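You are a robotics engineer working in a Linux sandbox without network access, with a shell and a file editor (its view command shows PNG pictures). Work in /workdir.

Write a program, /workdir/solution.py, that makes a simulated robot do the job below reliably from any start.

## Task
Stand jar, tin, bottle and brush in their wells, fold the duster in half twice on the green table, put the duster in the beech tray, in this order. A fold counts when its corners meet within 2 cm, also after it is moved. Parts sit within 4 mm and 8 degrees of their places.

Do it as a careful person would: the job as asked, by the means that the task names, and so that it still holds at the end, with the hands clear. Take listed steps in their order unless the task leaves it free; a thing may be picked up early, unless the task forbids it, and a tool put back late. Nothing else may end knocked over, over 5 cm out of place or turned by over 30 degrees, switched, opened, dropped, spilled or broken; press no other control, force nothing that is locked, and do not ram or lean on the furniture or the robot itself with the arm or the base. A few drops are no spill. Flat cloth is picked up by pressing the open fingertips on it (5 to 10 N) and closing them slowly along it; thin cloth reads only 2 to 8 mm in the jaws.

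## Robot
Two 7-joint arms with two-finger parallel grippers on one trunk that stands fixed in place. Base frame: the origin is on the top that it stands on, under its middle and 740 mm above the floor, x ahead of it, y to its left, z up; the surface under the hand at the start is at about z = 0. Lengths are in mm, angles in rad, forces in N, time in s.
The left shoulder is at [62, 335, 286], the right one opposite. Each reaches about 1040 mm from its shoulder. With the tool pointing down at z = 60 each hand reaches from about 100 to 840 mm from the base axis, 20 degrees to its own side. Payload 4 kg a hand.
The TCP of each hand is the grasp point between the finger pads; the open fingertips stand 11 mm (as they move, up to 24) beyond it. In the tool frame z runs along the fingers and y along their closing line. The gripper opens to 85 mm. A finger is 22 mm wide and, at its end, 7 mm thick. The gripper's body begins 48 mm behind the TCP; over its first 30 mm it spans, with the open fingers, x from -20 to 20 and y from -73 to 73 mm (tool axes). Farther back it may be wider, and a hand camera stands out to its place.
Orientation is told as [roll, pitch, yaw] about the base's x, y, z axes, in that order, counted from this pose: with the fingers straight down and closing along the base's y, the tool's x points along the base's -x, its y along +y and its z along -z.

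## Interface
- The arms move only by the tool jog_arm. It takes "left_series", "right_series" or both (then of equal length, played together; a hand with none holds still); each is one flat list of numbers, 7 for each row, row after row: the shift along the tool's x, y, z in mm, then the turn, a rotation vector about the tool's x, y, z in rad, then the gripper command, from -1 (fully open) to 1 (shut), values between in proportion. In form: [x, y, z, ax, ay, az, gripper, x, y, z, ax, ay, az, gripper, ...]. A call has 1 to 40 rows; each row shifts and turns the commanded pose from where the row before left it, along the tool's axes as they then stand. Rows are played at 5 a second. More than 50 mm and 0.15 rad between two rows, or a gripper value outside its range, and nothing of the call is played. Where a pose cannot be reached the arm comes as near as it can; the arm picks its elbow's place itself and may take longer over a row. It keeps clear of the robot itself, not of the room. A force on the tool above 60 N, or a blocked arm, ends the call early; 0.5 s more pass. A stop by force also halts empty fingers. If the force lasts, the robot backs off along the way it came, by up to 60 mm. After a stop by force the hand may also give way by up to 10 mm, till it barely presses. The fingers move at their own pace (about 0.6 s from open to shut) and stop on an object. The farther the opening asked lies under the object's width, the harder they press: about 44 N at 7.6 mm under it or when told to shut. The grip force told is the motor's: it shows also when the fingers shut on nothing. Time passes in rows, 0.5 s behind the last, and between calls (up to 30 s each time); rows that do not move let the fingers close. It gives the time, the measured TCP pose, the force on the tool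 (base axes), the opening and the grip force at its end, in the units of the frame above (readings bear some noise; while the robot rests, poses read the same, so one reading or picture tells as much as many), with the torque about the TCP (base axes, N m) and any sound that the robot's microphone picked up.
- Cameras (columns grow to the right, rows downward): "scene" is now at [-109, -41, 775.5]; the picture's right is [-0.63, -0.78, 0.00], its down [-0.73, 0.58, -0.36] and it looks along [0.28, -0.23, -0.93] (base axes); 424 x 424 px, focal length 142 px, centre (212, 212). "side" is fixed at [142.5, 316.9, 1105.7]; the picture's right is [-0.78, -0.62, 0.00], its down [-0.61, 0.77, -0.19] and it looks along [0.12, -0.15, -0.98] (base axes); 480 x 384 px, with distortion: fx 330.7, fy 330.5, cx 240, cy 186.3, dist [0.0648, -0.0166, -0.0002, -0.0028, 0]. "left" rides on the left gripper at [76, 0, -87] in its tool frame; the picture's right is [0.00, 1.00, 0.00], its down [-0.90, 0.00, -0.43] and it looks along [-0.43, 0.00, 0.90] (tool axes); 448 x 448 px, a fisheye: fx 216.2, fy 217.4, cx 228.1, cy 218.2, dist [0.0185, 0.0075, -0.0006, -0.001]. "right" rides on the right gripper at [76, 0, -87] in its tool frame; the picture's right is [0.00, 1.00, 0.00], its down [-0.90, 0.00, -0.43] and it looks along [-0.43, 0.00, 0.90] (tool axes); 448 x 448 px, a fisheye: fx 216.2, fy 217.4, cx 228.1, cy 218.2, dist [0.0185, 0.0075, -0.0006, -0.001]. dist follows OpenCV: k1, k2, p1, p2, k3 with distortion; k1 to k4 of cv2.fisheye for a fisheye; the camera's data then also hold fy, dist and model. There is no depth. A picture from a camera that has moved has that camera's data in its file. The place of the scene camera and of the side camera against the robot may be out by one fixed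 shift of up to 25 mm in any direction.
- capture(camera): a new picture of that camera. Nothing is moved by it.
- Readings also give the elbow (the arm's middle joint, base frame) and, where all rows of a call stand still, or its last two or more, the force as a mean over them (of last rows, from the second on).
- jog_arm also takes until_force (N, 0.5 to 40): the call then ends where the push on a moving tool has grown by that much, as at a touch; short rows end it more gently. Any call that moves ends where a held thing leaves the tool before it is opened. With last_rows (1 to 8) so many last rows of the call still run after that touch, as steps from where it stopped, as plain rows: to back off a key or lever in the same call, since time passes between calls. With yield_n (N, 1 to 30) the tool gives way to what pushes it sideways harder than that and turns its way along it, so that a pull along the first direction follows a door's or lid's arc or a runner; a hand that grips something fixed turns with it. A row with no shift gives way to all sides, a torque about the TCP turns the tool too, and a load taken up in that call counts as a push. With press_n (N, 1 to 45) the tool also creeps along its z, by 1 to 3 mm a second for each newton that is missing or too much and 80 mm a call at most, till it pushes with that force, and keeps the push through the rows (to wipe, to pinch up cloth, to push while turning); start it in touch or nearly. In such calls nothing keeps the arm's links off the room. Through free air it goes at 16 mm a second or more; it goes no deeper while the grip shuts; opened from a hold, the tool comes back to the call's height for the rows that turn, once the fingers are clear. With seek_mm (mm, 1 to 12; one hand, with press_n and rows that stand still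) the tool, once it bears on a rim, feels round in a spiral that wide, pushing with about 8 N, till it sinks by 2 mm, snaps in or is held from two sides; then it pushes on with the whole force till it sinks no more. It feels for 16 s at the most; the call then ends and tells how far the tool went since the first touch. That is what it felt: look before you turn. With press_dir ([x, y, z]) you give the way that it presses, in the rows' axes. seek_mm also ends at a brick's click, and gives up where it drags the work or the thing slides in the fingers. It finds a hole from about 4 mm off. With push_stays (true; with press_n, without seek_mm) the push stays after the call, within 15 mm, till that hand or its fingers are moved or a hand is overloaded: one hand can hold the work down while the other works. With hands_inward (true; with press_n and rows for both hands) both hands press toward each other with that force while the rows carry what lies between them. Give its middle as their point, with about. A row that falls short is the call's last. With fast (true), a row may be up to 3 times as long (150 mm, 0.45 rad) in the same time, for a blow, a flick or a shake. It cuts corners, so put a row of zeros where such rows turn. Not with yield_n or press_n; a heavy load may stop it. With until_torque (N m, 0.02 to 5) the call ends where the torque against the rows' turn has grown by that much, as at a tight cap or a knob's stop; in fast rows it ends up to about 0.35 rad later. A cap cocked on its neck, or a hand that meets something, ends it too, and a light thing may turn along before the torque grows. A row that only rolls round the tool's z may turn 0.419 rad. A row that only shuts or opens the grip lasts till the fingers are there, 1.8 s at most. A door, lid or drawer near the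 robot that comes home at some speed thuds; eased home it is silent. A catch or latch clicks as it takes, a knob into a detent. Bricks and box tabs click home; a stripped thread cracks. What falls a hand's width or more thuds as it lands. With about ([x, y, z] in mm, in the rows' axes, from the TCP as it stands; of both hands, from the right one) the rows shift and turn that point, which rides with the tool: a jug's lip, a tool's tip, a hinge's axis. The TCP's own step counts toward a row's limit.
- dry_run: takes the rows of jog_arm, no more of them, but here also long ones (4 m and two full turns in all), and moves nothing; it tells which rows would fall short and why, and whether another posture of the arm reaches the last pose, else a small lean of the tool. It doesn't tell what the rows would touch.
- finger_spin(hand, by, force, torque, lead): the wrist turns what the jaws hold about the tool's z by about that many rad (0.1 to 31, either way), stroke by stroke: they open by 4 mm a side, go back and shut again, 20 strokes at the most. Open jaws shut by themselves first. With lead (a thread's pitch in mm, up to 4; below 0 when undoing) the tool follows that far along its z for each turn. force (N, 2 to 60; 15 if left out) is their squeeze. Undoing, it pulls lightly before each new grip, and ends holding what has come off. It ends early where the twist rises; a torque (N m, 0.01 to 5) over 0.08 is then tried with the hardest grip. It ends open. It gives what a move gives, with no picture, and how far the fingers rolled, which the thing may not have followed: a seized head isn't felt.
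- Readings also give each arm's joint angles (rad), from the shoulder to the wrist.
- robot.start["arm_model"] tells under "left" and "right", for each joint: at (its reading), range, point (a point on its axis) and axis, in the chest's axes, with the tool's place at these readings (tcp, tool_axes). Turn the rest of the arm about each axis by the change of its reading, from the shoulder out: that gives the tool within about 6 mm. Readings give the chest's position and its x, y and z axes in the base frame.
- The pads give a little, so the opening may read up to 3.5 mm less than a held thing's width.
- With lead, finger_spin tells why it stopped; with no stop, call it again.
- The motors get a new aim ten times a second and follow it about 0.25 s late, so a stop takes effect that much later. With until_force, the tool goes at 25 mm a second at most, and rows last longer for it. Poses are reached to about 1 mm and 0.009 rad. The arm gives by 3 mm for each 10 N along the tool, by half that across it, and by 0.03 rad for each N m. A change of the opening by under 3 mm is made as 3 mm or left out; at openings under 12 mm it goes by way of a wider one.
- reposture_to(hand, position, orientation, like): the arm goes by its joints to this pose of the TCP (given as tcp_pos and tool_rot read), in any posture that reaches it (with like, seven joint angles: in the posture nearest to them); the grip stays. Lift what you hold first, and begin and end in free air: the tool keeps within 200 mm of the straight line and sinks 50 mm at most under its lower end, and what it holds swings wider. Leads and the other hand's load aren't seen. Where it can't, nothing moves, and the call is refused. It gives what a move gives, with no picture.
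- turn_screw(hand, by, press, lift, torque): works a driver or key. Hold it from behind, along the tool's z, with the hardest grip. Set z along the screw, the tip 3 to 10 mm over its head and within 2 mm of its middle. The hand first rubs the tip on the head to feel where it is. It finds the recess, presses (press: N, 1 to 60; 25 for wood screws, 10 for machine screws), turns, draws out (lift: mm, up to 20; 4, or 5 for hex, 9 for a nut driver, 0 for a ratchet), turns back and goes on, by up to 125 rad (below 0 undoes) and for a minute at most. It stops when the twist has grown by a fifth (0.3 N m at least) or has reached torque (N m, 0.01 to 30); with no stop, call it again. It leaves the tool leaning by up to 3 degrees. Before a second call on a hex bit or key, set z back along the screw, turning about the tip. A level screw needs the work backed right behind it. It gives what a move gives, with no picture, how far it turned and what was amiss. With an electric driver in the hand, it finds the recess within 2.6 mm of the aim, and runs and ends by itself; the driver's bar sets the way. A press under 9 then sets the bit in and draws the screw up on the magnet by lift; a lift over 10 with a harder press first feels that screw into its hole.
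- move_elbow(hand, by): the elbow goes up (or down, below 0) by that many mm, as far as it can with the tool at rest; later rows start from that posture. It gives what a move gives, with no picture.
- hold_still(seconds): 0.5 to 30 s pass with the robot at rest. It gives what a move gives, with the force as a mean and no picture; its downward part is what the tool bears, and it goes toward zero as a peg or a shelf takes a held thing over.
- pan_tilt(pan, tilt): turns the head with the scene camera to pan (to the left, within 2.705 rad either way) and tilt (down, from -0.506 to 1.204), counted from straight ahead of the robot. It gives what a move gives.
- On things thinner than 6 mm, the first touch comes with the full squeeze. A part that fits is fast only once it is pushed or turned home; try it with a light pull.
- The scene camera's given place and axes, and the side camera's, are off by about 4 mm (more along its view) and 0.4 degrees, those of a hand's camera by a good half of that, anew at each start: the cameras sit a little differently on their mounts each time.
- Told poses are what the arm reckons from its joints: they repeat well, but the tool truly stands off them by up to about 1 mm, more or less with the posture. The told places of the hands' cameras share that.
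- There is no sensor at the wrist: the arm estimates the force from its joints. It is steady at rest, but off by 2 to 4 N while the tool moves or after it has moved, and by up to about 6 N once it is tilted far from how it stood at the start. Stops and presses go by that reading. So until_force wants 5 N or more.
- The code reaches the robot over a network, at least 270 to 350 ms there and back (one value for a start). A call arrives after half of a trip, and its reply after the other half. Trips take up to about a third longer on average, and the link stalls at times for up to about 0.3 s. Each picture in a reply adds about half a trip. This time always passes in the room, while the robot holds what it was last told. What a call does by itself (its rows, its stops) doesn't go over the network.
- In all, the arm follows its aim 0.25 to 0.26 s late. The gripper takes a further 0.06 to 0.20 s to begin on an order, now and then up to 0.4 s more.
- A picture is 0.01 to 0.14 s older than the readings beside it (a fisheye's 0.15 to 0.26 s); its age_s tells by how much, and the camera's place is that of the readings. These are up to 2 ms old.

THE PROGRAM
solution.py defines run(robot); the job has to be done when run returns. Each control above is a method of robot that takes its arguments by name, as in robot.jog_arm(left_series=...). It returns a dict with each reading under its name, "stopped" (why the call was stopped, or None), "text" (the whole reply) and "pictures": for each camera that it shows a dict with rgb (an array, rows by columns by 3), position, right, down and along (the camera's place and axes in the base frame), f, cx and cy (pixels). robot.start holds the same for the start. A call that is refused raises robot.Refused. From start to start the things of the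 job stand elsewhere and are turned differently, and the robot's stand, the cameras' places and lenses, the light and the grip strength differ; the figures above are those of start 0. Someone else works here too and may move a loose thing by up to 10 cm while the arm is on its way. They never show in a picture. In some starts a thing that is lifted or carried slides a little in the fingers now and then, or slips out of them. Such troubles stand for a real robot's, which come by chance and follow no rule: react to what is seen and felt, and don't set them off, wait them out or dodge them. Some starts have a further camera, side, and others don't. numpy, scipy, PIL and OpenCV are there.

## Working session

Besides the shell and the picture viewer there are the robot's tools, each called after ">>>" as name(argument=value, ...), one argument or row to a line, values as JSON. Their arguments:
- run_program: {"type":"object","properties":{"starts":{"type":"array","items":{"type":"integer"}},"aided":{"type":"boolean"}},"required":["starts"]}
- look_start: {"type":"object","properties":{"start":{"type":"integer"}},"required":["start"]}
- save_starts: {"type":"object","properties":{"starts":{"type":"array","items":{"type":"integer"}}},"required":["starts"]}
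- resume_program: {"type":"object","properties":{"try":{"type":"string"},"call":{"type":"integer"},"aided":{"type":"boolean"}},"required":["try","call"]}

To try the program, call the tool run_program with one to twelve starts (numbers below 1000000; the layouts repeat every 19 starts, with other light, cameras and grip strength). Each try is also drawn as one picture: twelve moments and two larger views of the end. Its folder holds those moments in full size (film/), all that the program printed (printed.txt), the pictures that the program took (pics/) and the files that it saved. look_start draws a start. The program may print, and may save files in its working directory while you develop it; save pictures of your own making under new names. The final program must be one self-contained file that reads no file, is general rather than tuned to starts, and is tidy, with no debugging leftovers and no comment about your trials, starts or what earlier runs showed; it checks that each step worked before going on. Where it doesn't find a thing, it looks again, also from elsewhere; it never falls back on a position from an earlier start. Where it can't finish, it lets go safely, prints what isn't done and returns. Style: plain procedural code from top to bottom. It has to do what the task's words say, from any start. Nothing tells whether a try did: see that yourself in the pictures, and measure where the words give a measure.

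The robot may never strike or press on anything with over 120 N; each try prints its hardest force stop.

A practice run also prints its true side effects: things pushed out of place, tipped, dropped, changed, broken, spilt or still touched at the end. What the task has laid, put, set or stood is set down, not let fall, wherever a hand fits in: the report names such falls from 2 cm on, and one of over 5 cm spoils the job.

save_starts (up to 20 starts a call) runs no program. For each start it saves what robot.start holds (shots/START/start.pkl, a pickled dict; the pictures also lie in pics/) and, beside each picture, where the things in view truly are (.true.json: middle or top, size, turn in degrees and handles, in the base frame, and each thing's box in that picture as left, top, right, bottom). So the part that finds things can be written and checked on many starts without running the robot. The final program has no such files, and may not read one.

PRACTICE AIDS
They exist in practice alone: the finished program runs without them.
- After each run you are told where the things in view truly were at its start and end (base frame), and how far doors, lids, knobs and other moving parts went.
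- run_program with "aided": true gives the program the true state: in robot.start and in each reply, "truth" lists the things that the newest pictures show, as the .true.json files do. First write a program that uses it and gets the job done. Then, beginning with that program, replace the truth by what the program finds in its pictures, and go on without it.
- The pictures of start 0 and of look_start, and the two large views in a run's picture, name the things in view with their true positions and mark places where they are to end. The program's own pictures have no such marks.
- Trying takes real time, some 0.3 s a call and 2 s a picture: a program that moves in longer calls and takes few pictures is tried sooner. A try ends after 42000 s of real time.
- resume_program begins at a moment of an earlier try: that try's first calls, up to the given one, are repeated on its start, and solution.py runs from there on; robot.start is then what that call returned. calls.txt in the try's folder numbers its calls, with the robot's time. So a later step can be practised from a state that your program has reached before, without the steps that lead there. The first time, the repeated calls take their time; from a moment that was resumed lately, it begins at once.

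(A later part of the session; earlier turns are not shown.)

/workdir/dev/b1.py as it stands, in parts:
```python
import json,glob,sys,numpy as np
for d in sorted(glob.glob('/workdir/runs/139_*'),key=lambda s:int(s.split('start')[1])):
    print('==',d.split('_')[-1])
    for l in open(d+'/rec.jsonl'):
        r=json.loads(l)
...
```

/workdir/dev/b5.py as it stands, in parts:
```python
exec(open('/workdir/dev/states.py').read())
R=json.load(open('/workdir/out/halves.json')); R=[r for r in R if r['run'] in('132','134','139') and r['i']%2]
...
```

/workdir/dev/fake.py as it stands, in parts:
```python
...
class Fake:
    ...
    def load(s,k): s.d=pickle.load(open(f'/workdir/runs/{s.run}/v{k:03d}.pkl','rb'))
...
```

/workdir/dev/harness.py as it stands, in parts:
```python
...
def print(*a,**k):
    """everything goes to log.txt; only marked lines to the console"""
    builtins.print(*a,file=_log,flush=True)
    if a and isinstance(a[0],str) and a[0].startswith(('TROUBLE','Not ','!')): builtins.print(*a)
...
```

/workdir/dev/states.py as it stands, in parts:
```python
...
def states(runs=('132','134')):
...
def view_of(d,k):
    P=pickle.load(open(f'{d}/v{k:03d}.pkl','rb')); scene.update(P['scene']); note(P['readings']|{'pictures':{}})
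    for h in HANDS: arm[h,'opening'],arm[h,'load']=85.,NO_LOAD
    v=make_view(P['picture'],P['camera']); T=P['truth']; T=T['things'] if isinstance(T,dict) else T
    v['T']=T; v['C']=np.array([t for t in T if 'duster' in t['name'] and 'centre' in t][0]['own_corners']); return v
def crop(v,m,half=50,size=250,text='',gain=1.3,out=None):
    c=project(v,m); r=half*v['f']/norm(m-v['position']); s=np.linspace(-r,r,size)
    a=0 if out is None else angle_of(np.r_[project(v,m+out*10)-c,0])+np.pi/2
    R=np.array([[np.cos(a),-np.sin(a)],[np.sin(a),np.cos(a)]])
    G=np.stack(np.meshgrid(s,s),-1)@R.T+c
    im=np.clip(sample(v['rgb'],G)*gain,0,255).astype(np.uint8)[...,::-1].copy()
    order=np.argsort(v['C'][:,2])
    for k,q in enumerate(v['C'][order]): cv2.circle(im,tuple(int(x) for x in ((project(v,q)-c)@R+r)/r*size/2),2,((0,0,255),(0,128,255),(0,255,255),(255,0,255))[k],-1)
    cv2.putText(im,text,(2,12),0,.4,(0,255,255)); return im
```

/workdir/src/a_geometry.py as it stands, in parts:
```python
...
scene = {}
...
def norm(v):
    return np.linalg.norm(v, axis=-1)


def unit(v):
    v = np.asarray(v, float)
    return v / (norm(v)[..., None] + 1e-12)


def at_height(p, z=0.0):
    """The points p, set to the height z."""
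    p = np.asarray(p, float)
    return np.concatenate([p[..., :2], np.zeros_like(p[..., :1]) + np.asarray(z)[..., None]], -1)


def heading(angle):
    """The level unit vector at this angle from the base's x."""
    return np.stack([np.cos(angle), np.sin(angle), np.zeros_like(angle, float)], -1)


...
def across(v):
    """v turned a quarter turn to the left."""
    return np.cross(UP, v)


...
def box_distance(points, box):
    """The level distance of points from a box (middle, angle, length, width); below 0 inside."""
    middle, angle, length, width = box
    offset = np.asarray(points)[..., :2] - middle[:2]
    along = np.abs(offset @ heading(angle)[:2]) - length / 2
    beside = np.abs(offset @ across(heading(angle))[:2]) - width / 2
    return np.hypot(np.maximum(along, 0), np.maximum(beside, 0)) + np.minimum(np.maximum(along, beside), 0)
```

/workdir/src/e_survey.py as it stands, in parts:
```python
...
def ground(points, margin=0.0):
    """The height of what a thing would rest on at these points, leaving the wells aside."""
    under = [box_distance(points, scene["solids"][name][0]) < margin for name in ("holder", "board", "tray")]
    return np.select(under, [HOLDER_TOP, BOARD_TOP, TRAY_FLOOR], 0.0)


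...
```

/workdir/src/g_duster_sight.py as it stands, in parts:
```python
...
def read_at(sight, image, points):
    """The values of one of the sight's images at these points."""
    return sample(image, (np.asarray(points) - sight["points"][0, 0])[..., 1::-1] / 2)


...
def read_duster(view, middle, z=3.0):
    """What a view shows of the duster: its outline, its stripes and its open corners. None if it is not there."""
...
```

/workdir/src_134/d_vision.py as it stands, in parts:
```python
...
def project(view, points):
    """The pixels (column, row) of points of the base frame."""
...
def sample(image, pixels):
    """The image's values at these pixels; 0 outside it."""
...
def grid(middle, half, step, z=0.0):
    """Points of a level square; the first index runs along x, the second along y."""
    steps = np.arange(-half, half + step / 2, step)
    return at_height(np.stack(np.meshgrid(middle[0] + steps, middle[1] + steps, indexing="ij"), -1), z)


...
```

```bash
cd /workdir; cat dev/b1.py | head -40; cat > dev/c1.py <<'EOF'
exec(open('/workdir/dev/states.py').read())
def patch(v,c,half=14):
    P=grid(c,half,0.7,c[2]); im=np.log(sample(v['rgb'],project(v,P))[...,0]+6); return im-im.mean()
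def height(a,b,c,half=14):
    best=[]
    for z in np.arange(-4,24,0.5):
        p=a['position']+(c-a['position'])*(a['position'][2]-(c[2]-6+z))/(a['position'][2]-c[2])
        A,B=patch(a,p,half),patch(b,p,half); best.append(((A*B).sum()/np.sqrt((A*A).sum()*(B*B).sum()),z))
    return max(best)
rows=[]
for d in sorted(glob.glob('/workdir/runs/139_*')):
    for l in open(d+'/rec.jsonl'):
        r=json.loads(l)
        if r['stage']!=2 or not r.get('judge') or not r['C']: continue
        J=r['judge']; C=np.array(r['C']); g=max(norm(a-b) for a in C for b in C)
        if g>50: continue
        a,b=view_of(d,r['v']-1),view_of(d,r['v']); c=np.array(J['cross']); arms=np.array(J['arms'])
        s,z=height(a,b,c); s2,z2=height(a,b,c+arms[0]*0,8)
        R=np.c_[(C-c)@-arms.T-24,C[:,2]-(c[2]-6)]
        rows.append((g,f"{d[-3:]} v{r['v']} {'T' if r['tray'] else 'q'} g{g:.0f} est{r['m']['gap']:.0f} cross z{z:.1f} ({s:.2f}) rise{J['rise']:.0f} blunt{J['blunt']:.0f} "+' '.join(f"{i}({x:.0f},{y:.0f},z{h:.0f})" for i,(x,y,h) in enumerate(R))))
for g,t in sorted(rows): print(t)
EOF
python3 dev/c1.py
```

```text
import json,glob,sys,numpy as np
for d in sorted(glob.glob('/workdir/runs/139_*'),key=lambda s:int(s.split('start')[1])):
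    print('==',d.split('_')[-1])
    for l in open(d+'/rec.jsonl'):
        r=json.loads(l)
        if r['stage']!=2 or r['C'] is None: continue
        C=np.array(r['C']); way=np.array(r['last']); a=np.array([-way[1],way[0],0]); 
        m=np.median(C,0); o=np.argsort(C[:,2])
        g=max(np.linalg.norm(C[i]-C[j]) for i in range(4) for j in range(i))
        V=r.get('var') or {}; p=r['plan']
        print(f"v{r['v']:03d} c{r['call']} {'T' if r['tray'] else 'q'} {g:4.0f}/{min(r['m']['gap'],99):3.0f} ",' '.join(f"{i}({(C[i]-m)@way:3.0f},{(C[i]-m)@a:3.0f},{C[i,2]:2.0f})" for i in o),'sg',p.get('sign'),p.get('hand'),'ld',p.get('lead'),'lift',r['lifted'],V.get('src'),V.get('press'),V.get('peel'),'end',None if 'endlean' not in r else round(float(np.array(r['endlean'])@way),2))
117 v77 q g11 est13 cross z10.0 (0.88) rise1 blunt8 0(4,-4,z10) 1(5,-3,z7) 2(-1,-1,z1) 3(0,2,z9)
116 v84 T g13 est17 cross z15.0 (0.93) rise1 blunt7 0(2,-1,z4) 1(-4,-9,z1) 2(1,-7,z2) 3(3,-14,z3)
105 v86 q g13 est17 cross z18.0 (0.84) rise1 blunt11 0(3,-1,z1) 1(8,-10,z3) 2(3,-5,z4) 3(-5,-7,z1)
117 v43 q g14 est14 cross z10.0 (0.93) rise6 blunt6 0(-3,3,z1) 1(-3,4,z4) 2(-1,0,z13) 3(-2,-6,z1)
116 v78 q g14 est15 cross z14.5 (0.87) rise7 blunt8 0(-2,-2,z2) 1(-5,-1,z16) 2(-8,8,z8) 3(-10,3,z6)
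102 v48 q g15 est10 cross z10.5 (0.95) rise-1 blunt5 0(1,-2,z1) 1(-3,6,z1) 2(1,7,z2) 3(2,-3,z12)
112 v129 T g16 est14 cross z12.5 (0.94) rise-1 blunt5 0(6,-6,z2) 1(6,2,z4) 2(-1,0,z7) 3(-0,-12,z1)
105 v50 q g16 est15 cross z11.5 (0.91) rise-0 blunt6 0(2,-1,z6) 1(-8,-1,z1) 2(5,-2,z1) 3(6,-8,z3)
110 v50 q g16 est15 cross z8.5 (0.97) rise0 blunt10 0(0,3,z4) 1(7,-10,z3) 2(4,-7,z2) 3(-8,-4,z1)
105 v62 T g16 est9 cross z9.0 (0.92) rise-1 blunt8 0(1,0,z4) 1(-8,-1,z1) 2(4,-6,z1) 3(6,-10,z3)
112 v118 q g17 est18 cross z13.5 (0.97) rise-3 blunt11 0(-2,5,z2) 1(2,-0,z2) 2(-1,-1,z5) 3(-15,5,z1)
114 v69 q g18 est17 cross z13.0 (0.80) rise2 blunt14 0(-10,4,z2) 1(-9,2,z1) 2(4,-7,z1) 3(-7,-2,z4)
112 v113 q g18 est18 cross z13.0 (0.73) rise7 blunt6 0(-4,10,z8) 1(-5,8,z6) 2(1,-7,z3) 3(-3,-2,z20)
100 v71 q g19 est17 cross z16.0 (0.70) rise4 blunt7 0(1,-4,z1) 1(-4,4,z1) 2(-3,7,z2) 3(-7,-1,z18)
117 v109 q g20 est24 cross z14.5 (0.93) rise-1 blunt14 0(1,-1,z5) 1(13,-12,z3) 2(11,-10,z2) 3(-7,-8,z1)
114 v59 q g21 est22 cross z16.0 (0.66) rise-0 blunt12 0(-10,10,z6) 1(-10,6,z2) 2(-9,3,z1) 3(-4,-10,z4)
108 v47 q g21 est18 cross z10.0 (0.95) rise3 blunt13 0(4,-0,z2) 1(1,-0,z7) 2(0,1,z8) 3(-14,11,z1)
117 v113 q g21 est22 cross z15.5 (0.93) rise-0 blunt14 0(-1,-0,z6) 1(16,-13,z5) 2(15,-11,z4) 3(-3,-8,z1)
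112 v141 T g21 est15 cross z13.0 (0.87) rise-1 blunt6 0(7,3,z8) 1(11,0,z7) 2(13,-8,z4) 3(-5,1,z12)
112 v73 q g21 est16 cross z14.0 (0.91) rise1 blunt10 0(-1,-4,z1) 1(-1,6,z1) 2(-6,7,z2) 3(-3,-7,z17)
117 v104 q g22 est23 cross z12.0 (0.91) rise8 blunt15 0(-3,2,z1) 1(-18,9,z11) 2(-13,17,z14) 3(-1,1,z16)
112 v123 q g22 est16 cross z13.5 (0.73) rise1 blunt3 0(5,4,z6) 1(5,3,z5) 2(5,-16,z2) 3(-4,-0,z14)
114 v64 q g22 est19 cross z12.0 (0.97) rise3 blunt7 0(-1,-4,z1) 1(3,-4,z5) 2(3,0,z8) 3(-19,2,z6)
104 v56 q g23 est18 cross z13.5 (0.88) rise9 blunt9 0(7,-4,z1) 1(-3,-0,z1) 2(1,-0,z15) 3(1,-19,z14)
117 v55 T g23 est10 cross z9.5 (0.98) rise3 blunt4 0(1,4,z10) 1(-1,5,z6) 2(-9,-14,z1) 3(0,-0,z11)
112 v78 q g23 est18 cross z12.0 (0.93) rise1 blunt9 0(0,-2,z1) 1(-1,9,z1) 2(-5,9,z3) 3(-3,-7,z18)
110 v40 q g24 est18 cross z7.5 (0.94) rise-2 blunt13 0(1,2,z4) 1(-0,-4,z2) 2(-2,1,z1) 3(-20,11,z3)
112 v82 q g25 est15 cross z11.5 (0.94) rise1 blunt8 0(-1,-1,z1) 1(-2,11,z1) 2(-6,10,z3) 3(-4,-7,z19)
112 v87 q g25 est16 cross z11.0 (0.94) rise0 blunt10 0(-1,0,z1) 1(-2,10,z1) 2(-6,11,z3) 3(-4,-7,z19)
110 v80 q g26 est16 cross z10.0 (0.88) rise-1 blunt16 0(-1,-0,z3) 1(-15,-8,z1) 2(8,-17,z1) 3(10,-16,z3)
105 v56 T g26 est21 cross z10.0 (0.93) rise2 blunt14 0(18,-16,z4) 1(-1,-1,z14) 2(5,2,z8) 3(-0,0,z3)
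110 v123 T g26 est13 cross z13.5 (0.85) rise2 blunt7 0(4,-0,z11) 1(7,-3,z3) 2(6,-1,z1) 3(-14,-18,z3)
105 v122 q g26 est25 cross z13.0 (0.93) rise2 blunt14 0(1,-1,z8) 1(-25,-4,z4) 2(-10,8,z1) 3(-3,-12,z1)
112 v42 q g26 est21 cross z10.0 (0.90) rise6 blunt17 0(0,-1,z12) 1(9,-15,z1) 2(-8,6,z1) 3(-6,4,z13)
112 v92 q g27 est18 cross z11.5 (0.92) rise0 blunt9 0(-1,3,z1) 1(-2,13,z1) 2(-6,13,z3) 3(-4,-7,z19)
110 v75 q g27 est17 cross z13.0 (0.86) rise2 blunt16 0(8,-9,z1) 1(1,-3,z4) 2(-6,11,z8) 3(-12,10,z1)
112 v46 q g27 est21 cross z9.5 (0.91) rise4 blunt18 0(1,-1,z10) 1(8,-10,z1) 2(-10,10,z1) 3(-9,7,z14)
110 v129 T g27 est13 cross z13.5 (0.84) rise-3 blunt8 0(4,-1,z10) 1(9,-5,z3) 2(7,-1,z1) 3(-16,-16,z3)
112 v50 q g27 est22 cross z9.5 (0.89) rise6 blunt19 0(0,-1,z10) 1(7,-9,z1) 2(-11,11,z1) 3(-11,7,z14)
112 v54 q g27 est23 cross z10.0 (0.91) rise6 blunt18 0(1,-1,z10) 1(8,-9,z1) 2(-10,11,z1) 3(-10,8,z14)
112 v135 T g28 est13 cross z11.0 (0.96) rise-3 blunt7 0(5,2,z3) 1(5,0,z2) 2(10,-24,z2) 3(-0,0,z11)
112 v96 q g28 est18 cross z11.5 (0.92) rise-1 blunt10 0(-2,4,z1) 1(-3,15,z1) 2(-6,14,z3) 3(-5,-6,z19)
112 v100 q g28 est19 cross z12.5 (0.93) rise1 blunt10 0(-2,4,z1) 1(-3,15,z1) 2(-7,16,z3) 3(-4,-6,z19)
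110 v45 q g29 est19 cross z10.0 (0.92) rise-5 blunt16 0(13,-18,z1) 1(-8,1,z1) 2(-2,7,z2) 3(-2,0,z4)
105 v112 q g29 est24 cross z13.5 (0.97) rise3 blunt18 0(1,-2,z6) 1(-28,-1,z4) 2(-14,16,z1) 3(-6,-4,z1)
105 v108 q g29 est25 cross z15.0 (0.96) rise5 blunt17 0(2,-3,z7) 1(-28,-2,z4) 2(-15,12,z1) 3(-6,-8,z1)
104 v66 q g29 est20 cross z13.0 (0.96) rise3 blunt11 0(6,-7,z2) 1(-3,-3,z2) 2(2,1,z8) 3(-7,-27,z9)
114 v75 T g29 est10 cross z10.5 (0.94) rise-2 blunt5 0(1,-6,z1) 1(4,-5,z3) 2(1,-1,z2) 3(-5,-30,z1)
105 v68 T g31 est25 cross z9.0 (0.95) rise5 blunt19 0(21,-17,z4) 1(-2,-2,z18) 2(4,3,z7) 3(2,0,z4)
100 v81 q g32 est19 cross z17.5 (0.72) rise-1 blunt10 0(12,-12,z1) 1(-5,3,z1) 2(5,6,z1) 3(-12,-9,z21)
105 v117 q g32 est28 cross z12.0 (0.82) rise10 blunt15 0(-14,17,z2) 1(-8,-14,z7) 2(9,1,z18) 3(-2,-1,z15)
117 v89 T g32 est21 cross z8.5 (0.88) rise5 blunt16 0(-18,17,z1) 1(-16,18,z3) 2(-1,-0,z14) 3(-31,2,z1)
110 v113 T g33 est15 cross z18.0 (0.79) rise1 blunt6 0(6,-7,z1) 1(-5,10,z4) 2(-1,12,z7) 3(-15,-18,z7)
117 v94 T g33 est22 cross z8.0 (0.87) rise4 blunt17 0(-18,17,z1) 1(-16,18,z3) 2(-1,0,z13) 3(-32,2,z1)
109 v106 q g33 est19 cross z17.0 (0.85) rise7 blunt6 0(-0,-0,z10) 1(-13,1,z1) 2(-1,-7,z1) 3(-18,-29,z15)
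108 v81 q g34 est14 cross z9.0 (0.98) rise-2 blunt6 0(4,7,z1) 1(5,-1,z8) 2(1,-2,z8) 3(-27,-5,z1)
104 v71 q g34 est22 cross z12.5 (0.92) rise1 blunt16 0(2,2,z1) 1(2,-1,z7) 2(15,-19,z2) 3(-18,-13,z1)
108 v94 q g34 est16 cross z9.0 (0.98) rise-1 blunt8 0(6,7,z1) 1(8,-1,z8) 2(2,-0,z9) 3(-25,-5,z1)
108 v86 q g34 est18 cross z8.5 (0.98) rise-2 blunt8 0(5,8,z1) 1(6,-0,z8) 2(1,-1,z8) 3(-27,-6,z1)
108 v90 q g34 est18 cross z9.0 (0.98) rise-2 blunt7 0(5,7,z1) 1(6,0,z8) 2(1,-1,z9) 3(-27,-5,z1)
108 v67 q g35 est14 cross z9.5 (0.98) rise-1 blunt7 0(2,8,z1) 1(4,-0,z7) 2(0,-1,z8) 3(-29,-6,z1)
108 v72 q g35 est17 cross z8.0 (0.98) rise-1 blunt7 0(2,7,z1) 1(4,-1,z7) 2(0,-1,z8) 3(-29,-5,z1)
104 v61 q g35 est19 cross z13.5 (0.87) rise3 blunt10 0(2,2,z5) 1(1,1,z8) 2(8,-18,z1) 3(-26,-14,z1)
108 v76 q g35 est15 cross z8.5 (0.98) rise-2 blunt7 0(3,8,z1) 1(5,0,z8) 2(1,-0,z8) 3(-29,-4,z1)
110 v107 q g36 est15 cross z14.0 (0.95) rise5 blunt9 0(3,-2,z12) 1(7,-4,z3) 2(8,-5,z1) 3(-27,-10,z2)
102 v54 T g36 est10 cross z10.5 (0.92) rise6 blunt4 0(-0,2,z10) 1(1,1,z4) 2(-0,3,z3) 3(-17,-28,z1)
116 v90 T g36 est36 cross z14.5 (0.89) rise7 blunt25 0(31,-21,z13) 1(0,-0,z13) 2(11,-5,z9) 3(11,-6,z7)
104 v97 q g36 est23 cross z15.0 (0.75) rise5 blunt20 0(-5,6,z9) 1(-2,-6,z5) 2(14,-11,z11) 3(-1,-29,z1)
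104 v89 q g36 est24 cross z15.0 (0.73) rise7 blunt21 0(-6,6,z9) 1(-2,-7,z5) 2(14,-12,z11) 3(-2,-30,z1)
109 v59 q g37 est21 cross z9.0 (0.73) rise5 blunt17 0(3,-4,z11) 1(5,-8,z2) 2(-25,12,z1) 3(-19,-18,z21)
104 v101 q g37 est23 cross z13.5 (0.83) rise5 blunt20 0(-5,6,z9) 1(-2,-6,z5) 2(14,-11,z11) 3(0,-30,z1)
104 v93 q g37 est22 cross z14.5 (0.76) rise6 blunt20 0(-6,6,z9) 1(-3,-7,z5) 2(14,-11,z11) 3(-1,-30,z1)
109 v54 q g37 est21 cross z13.5 (0.97) rise7 blunt9 0(-6,3,z1) 1(-9,10,z9) 2(2,2,z13) 3(-13,-26,z1)
110 v62 T g37 est16 cross z13.0 (0.88) rise-4 blunt7 0(-23,-14,z1) 1(-1,12,z1) 2(-2,17,z2) 3(-1,1,z4)
110 v56 T g37 est14 cross z12.0 (0.90) rise-2 blunt6 0(-22,-21,z1) 1(-1,7,z1) 2(1,8,z3) 3(-1,0,z4)
109 v49 q g38 est17 cross z12.0 (0.88) rise4 blunt5 0(12,-4,z9) 1(11,-9,z1) 2(1,-3,z1) 3(-17,-15,z26)
117 v118 q g38 est32 cross z11.0 (0.91) rise3 blunt18 0(17,-20,z5) 1(-10,1,z10) 2(-1,14,z10) 3(-0,1,z17)
100 v107 q g38 est29 cross z15.5 (0.90) rise-2 blunt15 0(10,3,z1) 1(8,-4,z1) 2(-25,14,z6) 3(-11,-15,z21)
110 v66 T g38 est27 cross z22.0 (0.80) rise8 blunt6 0(-139,-38,z1) 1(-167,-19,z1) 2(-171,-22,z2) 3(-137,-12,z6)
100 v102 q g38 est23 cross z14.5 (0.74) rise3 blunt10 0(4,3,z7) 1(-7,3,z13) 2(-3,1,z13) 3(-3,-33,z1)
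116 v51 q g38 est14 cross z12.0 (0.68) rise-6 blunt12 0(-1,-3,z1) 1(-4,4,z1) 2(-6,7,z2) 3(-15,-30,z7)
109 v64 q g39 est20 cross z12.0 (0.98) rise3 blunt11 0(-6,6,z1) 1(-6,8,z10) 2(1,-0,z11) 3(-12,-29,z1)
109 v111 q g39 est31 cross z19.5 (0.87) rise15 blunt17 0(19,-31,z8) 1(0,0,z22) 2(1,2,z21) 3(-17,-24,z7)
110 v86 T g39 est31 cross z10.0 (0.81) rise3 blunt27 0(15,-6,z1) 1(1,-0,z5) 2(-11,22,z8) 3(-12,20,z4)
105 v41 q g40 est34 cross z9.0 (0.88) rise7 blunt14 0(-13,13,z1) 1(-5,-8,z28) 2(-14,24,z7) 3(-20,20,z3)
100 v76 q g41 est21 cross z14.5 (0.97) rise11 blunt5 0(-0,2,z18) 1(2,-5,z18) 2(-1,-2,z7) 3(-35,-13,z1)
114 v96 q g42 est46 cross z16.0 (0.83) rise8 blunt27 0(24,-26,z8) 1(23,-34,z1) 2(8,-8,z1) 3(-5,-12,z25)
117 v83 T g42 est26 cross z11.0 (0.93) rise19 blunt12 0(-19,5,z21) 1(-11,5,z23) 2(-2,-6,z28) 3(-34,-11,z1)
100 v86 q g44 est21 cross z11.5 (0.79) rise9 blunt10 0(-3,3,z17) 1(3,-15,z17) 2(3,-8,z1) 3(-31,-27,z1)
109 v96 q g44 est23 cross z17.0 (0.85) rise8 blunt14 0(-4,3,z10) 1(-11,11,z1) 2(5,-2,z1) 3(-25,-31,z10)
109 v101 q g50 est23 cross z11.0 (0.95) rise3 blunt16 0(15,-21,z6) 1(-0,1,z9) 2(1,2,z8) 3(-32,-33,z4)
```

```bash
cd /workdir; cat dev/b2.py; ls runs | sed 's/_start.*//' | sort | uniq -c | awk '$1>5' | tr '\n' ' '; ls runs/134_start*/ | head -5; python3 - <<'EOF'
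import json
for l in open('/workdir/runs/139_start112/rec.jsonl'):
    r=json.loads(l)
    if r['stage'] in('flat',1,2): print(json.dumps(r)[:1100]); 
    if r['stage']==2: break
EOF
```

```text
import json,glob,sys,numpy as np
norm=np.linalg.norm
rows=[]
for run in ('128','129','132','134','139'):
  for d in sorted(glob.glob(f'/workdir/runs/{run}_*')):
    try: R=[json.loads(l) for l in open(d+'/rec.jsonl')]
    except: continue
    for a,b in zip(R,R[1:]):
        if a['stage']=='flat' and b['stage']==1 and a['C'] and b['C']:
            F=np.array(a['C']); H=np.array(b['C']); way=np.array(a['m']['way']); ac=np.array([-way[1],way[0],0])
            sw=b.get('swing',0); c,s=np.cos(-sw),np.sin(-sw); w0=np.array([c*way[0]-s*way[1],s*way[0]+c*way[1],0])
            lead=np.argsort(-(F@w0))[:2]; m=F.mean(0)
            for i in lead:
                j=min((k for k in range(4) if k not in lead),key=lambda k:norm(H[k]-H[i]))
                inward=-np.sign((H[j]-H.mean(0))@ac)*ac
                D=H[i]-H[j]
                rows.append(dict(run=run,d=d[-2:],v=a['v'],vh=b['v'],dir=d,i=int(i),j=int(j),zi=F[i,2],zj=F[j,2],ri=norm((F[i]-m)[:2]),rj=norm((F[j]-m)[:2]),dw=D@way,da=D@inward,hi=H[i,2],hj=H[j,2],g=norm(D),drag=a['m'].get('drag'),sign=a['m'].get('sign'),doubt=a['m'].get('doubt'),lean=float(np.mean(np.array(b['leans'])@way)) if 'leans' in b else 0,sw=sw,Hi=H[i].tolist(),Hj=H[j].tolist(),way=way.tolist()))
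json.dump(rows,open('/workdir/out/halves.json','w'))
if __name__=='__main__':
  for r in sorted(rows,key=lambda r:r['zi']):
    if r['run'] in ('132','134','139'): print(r['run'],r['d'],f"v{r['v']:03d} lead c{r['i']} z{r['zi']:2.0f} r{r['ri']:3.0f} | trail c{r['j']} z{r['zj']:2.0f} r{r['rj']:3.0f} -> dw{r['dw']:4.0f} da{r['da']:4.0f} z {r['hi']:2.0f}/{r['hj']:2.0f} g{r['g']:3.0f} drag{r['drag']:.0f} sg{r['sign']} ln{r['lean']:.2f}")
     12 024       6 026      12 027      12 031      12 035      12 069      12 096      12 128      12 129      12 132      12 134      12 139 runs/134_start83/:
calls.txt
film
film.png
log.txt
{"stage": "flat", "v": 36, "call": 204, "t": 654.5, "area": 0.970249835634451, "smoothed": false, "C": [[196.0, -298.0, 2.0], [133.0, -14.0, 1.0], [426.0, 68.0, 4.0], [492.0, -233.0, 1.0]], "m": {"span": 272.366, "width": 336.0, "hang": 150.0, "drag": 150.0, "draw": 0.0, "tilt": 0.0, "leads": [0.0, 0.0], "depth": 1.0, "tries": 1, "thickness": [0.0, 85.0], "opening": 38.0, "release": 26.0, "step": 25.0, "cost": 0.722, "first": "right", "middle": [445.0, -150.0, 0.0], "way": [1.0, -0.0, 0.0], "doubt": 1.847, "sign": 1, "floor": 0.176}, "plan": {"span": 196.0, "width": 312.0, "hang": 278.0, "drag": 70.0, "draw": 90.0, "tilt": 0.0, "leads": [0.0, -0.35], "depth": 1.0, "tries": 3, "thickness": [0.0, 85.0], "opening": 38.0, "release": 30.0, "step": 30.0, "cost": -0.366, "first": "left", "middle": [336.888, -125.863, 0.0], "way": [-0.985, -0.174, 0.0]}, "lifted": [2.0, 2.3], "shut": [2.0, 2.3], "tray": false, "leans": [[0.31, 0.26, 0.0], [0.47, -0.09, 0.0]], "swing": 0.11913182347951023, "takeleans": [[-0.01, 0.2, 0.0], [-0.01, 0.3, 0.0]]}
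{"stage": 1, "v": 38, "call": 221, "t": 699.2, "area": 0.5176692965154504, "smoothed": false, "C": [[380.0, -304.0, 13.0], [383.0, 8.0, 3.0], [391.0, 15.0, 1.0], [396.0, -291.0, 13.0]], "m": {"inward": [1.0, -0.019, -0.0], "hem": [379.555, -144.978, 0.0], "fold": [538.081, -146.998, 0.0], "depths": [136.14300537109375, 134.14300537109375, 131.7779998779297], "hems": [22.179000854492188, 25.89299964904785, 23.89299964904785], "ends": [[157.54600524902344, 162.66099548339844], [155.8179931640625, 162.93800354003906]], "sides": [[-1.752, 0.084], [-2.917, -1.495]], "error": 10.28600025177002}, "plan": {"span": 272.366, "width": 336.0, "hang": 150.0, "drag": 150.0, "draw": 0.0, "tilt": 0.0, "leads": [0.0, 0.0], "depth": 1.0, "tries": 1, "thickness": [0.0, 85.0], "opening": 38.0, "release": 26.0, "step": 25.0, "cost": 0.722, "first": "right", "middle": [445.0, -150.0, 0.0], "way": [1.0, -0.0, 0.0], "doubt": 1.847, "sign": 1, "floor": 0.176}, "lifted": [2.0, 2.3], "shut": [2.0, 2.3], "tray": false, "leans": [[0.0, -0.0, 0.0], [0.0, 0.0, 0.0]], "swing": -0.2384181594822934, "takeleans": [[0.
{"stage": 2, "v": 42, "call": 246, "t": 779.2, "area": 0.2752301117685733, "smoothed": false, "C": [[302.0, -172.0, 12.0], [301.0, -156.0, 1.0], [306.0, -182.0, 1.0], [305.0, -179.0, 13.0]], "m": {"gap": 21.323913376160593}, "plan": {"span": 132.624, "width": 186.0, "hang": 155.0, "drag": 150.0, "draw": 0.0, "tilt": 0.4, "leads": [0.55, 0.62], "depth": 2.0, "tries": 1, "thickness": [3.3, 8.0], "opening": 48.0, "release": 20.0, "step": 15.0, "cost": 1.636, "first": "left", "middle": [401.25, -157.117, 0.0], "way": [0.5, 0.866, 0.0]}, "lifted": [4.0, 2.3], "shut": [4.3, 2.3], "tray": false, "judge": {"short": [0, 4.997222900390625], "long": [9.461, 9.284], "diagonal": 35.17, "blunt": 17.007, "rise":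 6.094, "cross": [335.244, -163.9, 6.0], "arms": [[0.859, -0.513, 0.0], [0.478, 0.878, -0.0]]}, "last": [0.4999999999999997, 0.8660254037844388, 0.0], "box": [405.25, -145.293, 1.033, 171.583, 164.411], "traybox": [409.771, 762.262, 1.489], "var": null, "leans": [[0.08, 0.67, 0.0], [0.44, 0.36, 0.0]], "swing": -0.5120930074130272, "takeleans": [[-0.4, 0.0, 0.0], [0.0, -0.0, 0.0]]}
```

```bash
cd /workdir; cat > dev/c2.py <<'EOF'
import json,glob,sys,numpy as np
norm=np.linalg.norm
def back(way,sw): c,s=np.cos(-sw),np.sin(-sw); return np.array([c*way[0]-s*way[1],s*way[0]+c*way[1],0])
rows=[]
for run in sys.argv[1:] or ('128','129','132','134','139'):
  for d in sorted(glob.glob(f'/workdir/runs/{run}_*')):
    try: R=[json.loads(l) for l in open(d+'/rec.jsonl')]
    except: continue
    for a,b,c in zip(R,R[1:],R[2:]):
        if a['stage']=='flat' and b['stage']==1 and c['stage']==2 and a['C'] and b['C'] and c['C']:
            F,H,Q=(np.array(x['C']) for x in (a,b,c))
            w1=back(np.array(a['m']['way']),b.get('swing',0)); way=np.array(c['plan']['way']); w2=back(way,c.get('swing',0))
            l1=set(np.argsort(-(F@w1))[:2]); l2=set(np.argsort(-(H@w2))[:2])
            pos={i:('B' if i in l2 else 'T') if i not in l1 else ('2' if i in l2 else '3') for i in range(4)}
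            order=sorted(range(4),key=lambda i:'B23T'.index(pos[i])); m=F.mean(0); med=np.median(Q,0)
            hm=norm(H[:,None]-H[None]); hg=[sorted(hm[i])[1] for i in range(4)]
            sgn=np.sign((med-np.array([*c['box'][:2],0]))@np.array([-way[1],way[0],0])) if 'box' in c else 1
            ac=np.array([-way[1],way[0],0])*sgn
            g=max(norm(p-q) for p in Q for q in Q)
            rows.append((pos[3],g,f"{run}_{d.split('start')[1]:3} g{g:3.0f} h{hg[3]:3.0f}/{hg[1]:3.0f} | "+' '.join(f"{i}[{norm((F[i]-m)[:2])-200:3.0f}z{F[i,2]:2.0f}]({(Q[i]-med)@-way:3.0f},{(Q[i]-med)@ac:3.0f},{Q[i,2]:2.0f})" for i in order)))
last=None
for p,g,t in sorted(rows):
    if p!=last: print('corner 3 at',p); last=p
    print(t)
EOF
python3 dev/c2.py 132 134 139
```

```text
Traceback (most recent call last):
  File "/workdir/dev/c2.py", line 16, in <module>
    hm=norm(H[:,None]-H[None]); hg=[sorted(hm[i])[1] for i in range(4)]
                                           ~~^^^
IndexError: invalid index to scalar variable.
```

```bash
cd /workdir; sed -i 's/hm=norm(H\[:,None\]-H\[None\])/hm=norm(H[:,None]-H[None],axis=-1)/' dev/c2.py; python3 dev/c2.py 132 134 139
```

```text
corner 3 at 2
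139_116 g 14 h  9/ 15 | 0[ 18z 1]( -3,  4, 2) 3[  0z17](  1, -4, 6) 2[ 19z 4](  6, -2, 8) 1[  5z 5]( -2,  1,16)
139_110 g 27 h  9/ 10 | 0[ 14z 1](-12, 12, 1) 3[ 14z 2](  8, -7, 1) 2[  9z 1](  9, -2, 8) 1[ 10z 1]( -5,  5, 4)
139_104 g 36 h 28/ 16 | 0[ 16z 5](-10, 15, 9) 3[ -9z 1]( -7,-20, 1) 2[ 14z 1](  9, -1,11) 1[  6z 1]( -7,  2, 5)
139_105 g 40 h  9/ 30 | 0[ 17z 1]( -4, -0, 1) 3[  8z 6](  4, -6, 3) 2[ 26z 1](  8,  0, 7) 1[  2z25](-26,  4,28)
corner 3 at 3
139_105 g 16 h 10/ 10 | 1[ 13z 7](-11,  0, 1) 2[ 15z 1](  2, -0, 1) 3[ 12z 4](  3, -6, 3) 0[ -7z35]( -1,  1, 6)
139_104 g 23 h 20/  7 | 1[  6z 8]( -4,  4, 1) 0[ 14z 2](  6, -0, 1) 3[-24z 1]( -1,-15,14) 2[ 17z 2]( -1,  4,15)
139_112 g 26 h 21/ 11 | 1[  7z 1](-16, 12, 1) 2[ 19z 4](  4, -5, 1) 3[ 13z 1](  2, -3,13) 0[ 13z 2]( -2,  3,12)
139_109 g 44 h 42/  6 | 1[  4z 4]( -5, 11, 1) 2[  2z 6]( 11, -1, 1) 3[-11z 1](-19,-30,10) 0[ 14z-3](  2,  3,10)
corner 3 at B
139_105 g 13 h 17/  4 | 3[  6z12]( -7, -1, 1) 0[ 12z 4](  1,  6, 1) 1[ 10z20](  6, -3, 3) 2[ 18z 1](  1,  2, 4)
139_117 g 14 h  5/ 12 | 3[ 16z 5]( -8,  0, 1) 0[ 18z 1](  2,  0, 1) 1[ 14z 1](  2,  0, 4) 2[ 18z11]( -2,  2,13)
139_108 g 21 h  9/ 11 | 3[ 13z 9](-14, 11, 1) 0[ 16z 1](  3, -1, 2) 1[  3z 1](  1, -0, 7) 2[ 22z 1]( -1,  0, 8)
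139_110 g 24 h 16/ 19 | 3[-30z 1](-17, 11, 3) 2[ 20z 3](  1,  1, 1) 1[ -0z 1](  2, -4, 2) 0[ 16z-4](  3,  1, 4)
139_105 g 29 h  8/ 21 | 3[  5z 2]( -5,  5, 1) 2[ 19z 1]( 15, -3, 1) 1[ 11z18](  1,-17, 4) 0[ 17z 1]( -1, 13, 7)
139_108 g 35 h 17/  7 | 3[ 11z11](-31, -5, 1) 0[  8z 1](  0,  8, 1) 1[  9z 1](  2,  0, 7) 2[ 17z 1]( -1, -0, 8)
139_110 g 36 h 32/ 10 | 3[ -1z 1](-32, -9, 2) 2[ 18z 1](  3, -1, 1) 1[  2z 2](  2, -1, 3) 0[ 12z 1]( -2,  1,12)
139_100 g 38 h 26/  8 | 3[  6z12](-34,  1, 1) 0[ 20z 8](  3,  8, 7) 1[ 11z 1](  2, -2,13) 2[ 12z 6](  1,  1,13)
corner 3 at T
139_117 g 11 h  8/ 17 | 2[ 16z13]( -3,  1, 1) 1[ 16z11](  3, -1, 7) 0[ 14z 3](  2, -2,10) 3[ 13z 1]( -2,  4, 9)
139_102 g 15 h 13/ 16 | 0[ -1z15]( -4,  1, 1) 1[ 18z-10](  4, -3, 1) 2[ 13z15](  5,  1, 2) 3[  8z 6]( -5,  1,12)
139_112 g 18 h 15/  9 | 2[ 13z 1](-10,  4, 3) 1[ 15z 1](  5, -1, 6) 0[ 18z 2](  7,  0, 8) 3[ 14z 5]( -5,  0,20)
139_100 g 19 h 14/  9 | 0[ 22z 6]( -5,  5, 1) 1[ 16z 1](  3,  0, 1) 2[ 14z10](  6,  2, 2) 3[  6z 8]( -3, -3,18)
139_114 g 21 h 30/  7 | 2[ 10z 5]( -2,  1, 1) 1[  9z 1](  2, -1, 2) 0[  8z25](  5, -1, 6) 3[-14z 1](-15,  5, 4)
139_112 g 21 h 20/ 17 | 0[ 16z10]( -5,  1, 1) 1[ 14z 1](  5,  1, 1) 2[ 13z 9](  6, -4, 2) 3[  7z 5]( -9, -2,17)
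139_117 g 22 h 13/  9 | 0[ 18z 1]( -4,  4, 1) 1[  5z11](  4,-10,11) 2[ 15z 6]( 12, -4,14) 3[  7z 1]( -4,  6,16)
139_109 g 38 h 30/  6 | 2[ 18z-3]( -5,  4, 1) 1[ -2z 1](  5, -1, 1) 0[ 19z 1](  6,  3, 9) 3[ -1z19](-22, -9,26)
139_116 g 38 h 34/  5 | 0[ 22z 1]( -3,  3, 1) 1[  5z 1](  4, -0, 1) 2[ 19z 2](  6, -2, 2) 3[ -3z 1](-30,-12, 7)
139_114 g 42 h 24/  9 | 2[ 22z 1]( -5, 13, 1) 1[ 10z 1]( 11,-12, 1) 0[ 12z 8]( 11, -4, 8) 3[ -3z19](-18,  7,25)
```

```bash
cd /workdir; grep -l "pat \|touch" runs/1[0-3]*/printed.txt runs/0[6-9]*/printed.txt 2>/dev/null | head -20; for f in $(grep -l "! pat\|^pat" runs/*/log.txt 2>/dev/null | head -8); do echo $f; grep -B1 "! pat\|^pat" $f | cut -c1-170 | head -14; done; cat dev/x45.py | head -64
```

```text
runs/114_start11/printed.txt
runs/115_start11/printed.txt
runs/114_start11/log.txt
! end A0.24 (0,2,z5) (0,5,z6) (2,-3,z24) (-2,-4,z35) 31
! pat 30 z8 F2.8 (0,4,z5) (-1,9,z6) (4,-4,z12) (-3,-8,z18) 21
! pat 12 z9 F4.2 (-0,6,z5) (-0,9,z6) (5,-4,z8) (-4,-10,z13) 21
! pat 40 z8 F3.4 (-1,5,z5) (-2,8,z6) (4,-3,z12) (-1,-10,z20) 23
runs/115_start11/log.txt
! end A0.25 (-1,1,z11) (-1,9,z5) (3,-1,z21) (-0,-8,z26) 27
! pat 15 z8 F3.1 (-3,-0,z6) (1,10,z5) (4,2,z13) (-2,-12,z19) 26
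! pat 45 z8 F3.9 (-3,-1,z6) (1,10,z5) (4,2,z12) (-2,-11,z20) 25
! pat 45 z7 F4.3 (-2,1,z8) (-3,8,z5) (4,1,z21) (1,-10,z25) 27
import random
RNG=random.Random()
def rel_c(way,origin,look=True):
    if look: capture('scene')
    C=true_corners()
    return None if C is None else np.c_[(C-origin)@way,(C-origin)@across(way),C[:,2]].round().astype(int).tolist()
def g3(C): C=np.array(C); return round(max(norm(a-b) for a in C for b in C))
def touch(hand,point,f,L,w,stroke=np.zeros(3),ease=1.):
    P=lambda z,x=0:tip_pose(at_height(point+stroke*x,z+TRAY_FLOOR),tool_axes(f,L),w)
    go(hand,P(60),opening=w,lowest=60.); move(hand,P(22)); move(hand,P(-2),until_force=8); z=pose_of(hand)[0][2]-P(0)[0][2]
    jog({hand:([P(z+ease,k/4) for k in range(5)] if norm(stroke) else [])+[P(z+h,1) for h in (4,15,60,110)]})
def views_of(tag,D,way,tray,slants=True):
    s=look_at_duster(240.,6.); E=dict(tag=tag,v=arm['robot'].k,area=round(s['area'],3),C=rel_c(way,tray,False)); D['states'].append(E)
    reach=s['outline']@way; tip=s['outline'][reach>reach.max()-4].mean(0)
    if slants:
        E['sl']=[]
        for sg in (-1,1):
            try: look_at(tip+UP*10-way*10,150,slant=.6,side=angle_of(way)+sg*1.4); E['sl'].append(arm['robot'].k)
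            except Trouble: pass
    return s,tip
def stow(sight,quarter):
    global STRADDLE,STOWING
    out=unit(quarter['ways'].sum(0)); tray=scene['solids']['tray'][0][0]; first=None
    for n in range(REPS):
        V=dict(bite=RNG.choice((30,36)),low=RNG.choice((12,18,32)),lead=RNG.choice((0.,.25,.5)),release=RNG.choice((22.,50.)),ahead=RNG.choice((0.,.4)),curve=RNG.choice('AB'),order=RNG.choice(('ps','sp')))
        bite=V['bite']; STRADDLE=2*bite+12; point=straddle_point(sight,out); W=min(2*bite+14,84.); d=36-bite
        st=np.array(dict(A=[(-225,235),(-195,200),(-135,150),(-60,105),(10,62),(50,42),(84,0)],B=[(-255,235),(-230,200),(-165,128),(-90,75),(-10,48),(45,36),(84,0)])[V['curve']],float)
        st+=np.c_[np.r_[0,0,0,0,.3,.7,1]*d,np.r_[1,1,1,1,.7,.3,0]*d]; st[-1,1]=V['low']; STOWING=st
        if first is None:
            first=plan=plan_stowing(point,out); arm['plan']=plan; take=plan['take']
            if plan['cost']>8: raise Trouble('no way to the tray')
        hand,way=first['hand'],first['way']; f=facing_of(first['path'][1][0]); tips=at_height(tray+way*st[:,:1],st[:,1])
        path=holding(hand,tips,f,way*np.linspace(0,V['lead'],len(tips))[:,None])
        if n: take=pinching(hand,point,f); take=tip_pose(at_height(point,TRAY_FLOOR),take[1])
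        D=dict(V=V,n=n,t=arm['readings']['time_s'],before=rel_c(out,point),states=[],way=way.tolist(),tray=tray.tolist(),lean=float(lean_of(path[1][-1])@way),call=arm['robot'].n,room=float(138-(point-tray)@way))
        try:
            if n and D['room']<W/2+20: OUT.append('room'); return
            pinch({hand:take},W,8.,4.); D['gathered']=rel_c(out,tips_of(pose_of(hand))); D['open']=[opening_of(hand)]
            carry_alone(hand,point-out*150,path,300.+d,20.); D['laid']=rel_c(way,tips_of(pose_of(hand))); D['open'].append(opening_of(hand))
            expect_duster(tray); arm[hand,'opening']=V['release']
            jog({hand:[shifted(pose_of(hand),UP*r+way*V['ahead']*min(r,40)) for r in (0,0,0,8,28,60,110)]})
            sight,tip=views_of('end',D,way,tray)
            if g3(D['states'][-1]['C'])>60: return
            L=lean_of(holding(hand,at_height(tray,10),f)[1])
            for k,a in enumerate(V['order']):
                if a=='p': touch(hand,tip-way*24,f,L,0.)
                else: touch(hand,tray-way*55,f,L,30.,-way*22)
                sight,tip=views_of(a,D,way,tray,k==1)
            out=way
        finally:
            open('stow.jsonl','a').write(json.dumps(D,default=float)+'\n'); OUT.append('s'+'/'.join(str(g3(E['C'])) for E in D['states'][::2]))
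        if arm['readings']['time_s']>CAP: raise Enough
_stow=stow
def stow(sight,quarter):
    _stow(sight,quarter); raise Redo
class Redo(BaseException): pass
_fs=fold_and_stow
def fold_and_stow():
    while True:
        try: _fs()
        except Redo: pass
_q=quarter_of
def quarter_of(s):
    q=_q(s); return q if q and q['error']<25 else None
```

```bash
cd /workdir; cat > dev/c3.py <<'EOF'
exec(open('/workdir/dev/states.py').read())
def report(*a): pass
rows=[]; t0=time.time()
for d in sorted(glob.glob('/workdir/runs/139_*')):
    for l in open(d+'/rec.jsonl'):
        r=json.loads(l)
        if r['stage']!=0 or r['area']<.9 or not r['C']: continue
        v=view_of(d,r['v']); C=np.array(r['C']); m=at_height(C.mean(0)); s=read_duster(v,m,2+ground(m))
        mask=ndimage.gaussian_filter(s['mask'].astype(np.float32),.5); mid,ang,L,W=s['box']
        for i,c in enumerate(C):
            o=max(heading(ang+np.pi/4+np.arange(4)*np.pi/2),key=lambda w:w@(c-mid))
            ext=read_at(s,mask,mid+o*np.arange(.5,250)[:,None]+across(o)*np.linspace(-14,14,15)[:,None,None]).sum(-1).max()
            row=dict(d=d[-3:],v=r['v'],i=i,r=float((c-mid)@o),z=c[2],ext=float(ext),box=[L,W],area=s['area'],cam=(v['position']-mid).tolist(),o=o.tolist(),over=float(box_distance(mid+o*215,scene['table'])))
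            X=[x for x in s['crosses'] if norm(x[1]-mid-o*186)<30 and x[2].sum(0)@o<-1.2]
            if X:
                sc,p,w=X[0]; out=-unit(w.sum(0)); lines=p+out*np.arange(.5,50)[:,None]+across(out)*np.linspace(-14,14,15)[:,None,None]
                row.update(score=sc,reach=float(read_at(s,mask,lines).sum(-1).max()),along=float((c-p)@out),aside=float((c-p)@across(out)),cr=float((p-mid)@o),ca=float((p-mid)@across(o)))
            rows.append(row)
json.dump(rows,open('/workdir/out/flatc.json','w')); print(len(rows),time.time()-t0)
EOF
timeout 500 python3 dev/c3.py; python3 - <<'EOF'
import json,numpy as np,cv2
R=json.load(open('/workdir/out/flatc.json'))
im=np.full((620,1240,3),255,np.uint8); col=[(0,160,0),(255,100,0),(0,200,200),(0,0,255)]
for x in range(-10,45,5):
    cv2.line(im,(int((x+15)*10),0),(int((x+15)*10),600),(220,)*3); cv2.putText(im,str(x),(int((x+15)*10),612),0,.4,(0,0,0))
    cv2.line(im,(620+int((x+15)*10),0),(620+int((x+15)*10),600),(220,)*3); cv2.putText(im,str(x),(620+int((x+15)*10),612),0,.4,(0,0,0))
for y in range(0,46,5): cv2.line(im,(0,600-y*13),(1240,600-y*13),(220,)*3); cv2.putText(im,str(y),(0,600-y*13),0,.4,(0,0,0))
for r in R:
    if 'reach' in r and r['over']<0:
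        cv2.circle(im,(int((r['along']+15)*10),int(600-r['reach']*13)),3 if r['z']<8 else 5,col[r['i']],-1 if r['z']<8 else 1)
        cv2.circle(im,(620+int((r['along']+15)*10),int(600-r['z']*13)),3,col[r['i']],-1)
cv2.imwrite('/workdir/out/t.png',im)
print('no cross',[(r['i'],round(r['r']),r['z'],round(r['ext'])) for r in R if 'reach' not in r and r['over']<0])
print(np.percentile([r['cr'] for r in R if 'cr' in r],[2,10,50,90,98]),np.percentile([r['ca'] for r in R if 'cr' in r],[2,10,50,90,98]))
EOF
```

```text
568 56.80528998374939
no cross [(3, 198, 1.0, 198), (0, 199, 15.0, 205), (3, 190, 1.0, 194), (0, 212, 2.0, 208), (1, 198, 1.0, 194), (1, 179, 1.0, 195), (3, 185, 1.0, 197), (1, 194, 1.0, 194), (3, 162, 5.0, 196), (1, 208, 1.0, 205), (2, 212, 1.0, 212), (1, 207, 1.0, 204), (3, 167, 1.0, 190), (1, 156, 1.0, 186), (1, 166, 1.0, 197), (1, 169, 1.0, 193), (1, 167, 1.0, 193), (3, 193, 1.0, 202), (3, 191, 1.0, 205), (0, 206, 8.0, 210), (1, 187, 11.0, 190), (3, 201, 1.0, 199), (3, 173, 11.0, 178), (0, 193, 1.0, 197), (3, 172, 8.0, 188), (3, 175, 7.0, 191), (3, 186, 16.0, 192), (3, 177, 4.0, 187), (2, 195, 1.0, 211), (3, 175, 1.0, 193), (2, 200, 6.0, 211), (3, 149, 3.0, 185), (1, 207, 4.0, 207), (3, 161, 1.0, 189), (1, 201, 4.0, 201), (2, 215, 1.0, 202), (3, 163, 1.0, 191), (2, 214, 1.0, 196), (1, 210, 1.0, 179), (3, 179, 4.0, 190), (1, 216, 3.0, 187), (2, 218, 8.0, 209), (3, 182, 1.0, 196), (3, 147, 7.0, 180), (1, 200, 1.0, 195), (3, 188, 1.0, 197), (3, 186, 1.0, 195), (1, 170, 1.0, 192), (3, 188, 13.0, 187), (3, 127, 1.0, 152), (3, 170, 1.0, 195), (3, 187, 18.0, 198), (1, 216, 2.0, 214), (3, 185, 2.0, 186), (2, 209, 15.0, 215), (3, 108, 1.0, 165), (1, 205, 1.0, 204), (0, 206, 1.0, 205), (3, 170, 1.0, 192), (3, 158, 1.0, 176), (3, 167, 1.0, 189), (0, 204, 8.0, 206), (3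, 187, 1.0, 195), (1, 186, 3.0, 198)]
[172.89284159 178.60537689 183.45928159 186.84165344 188.18430638] [-7.80904995 -4.44416419  0.0547794   4.4530599   8.25605646]
```

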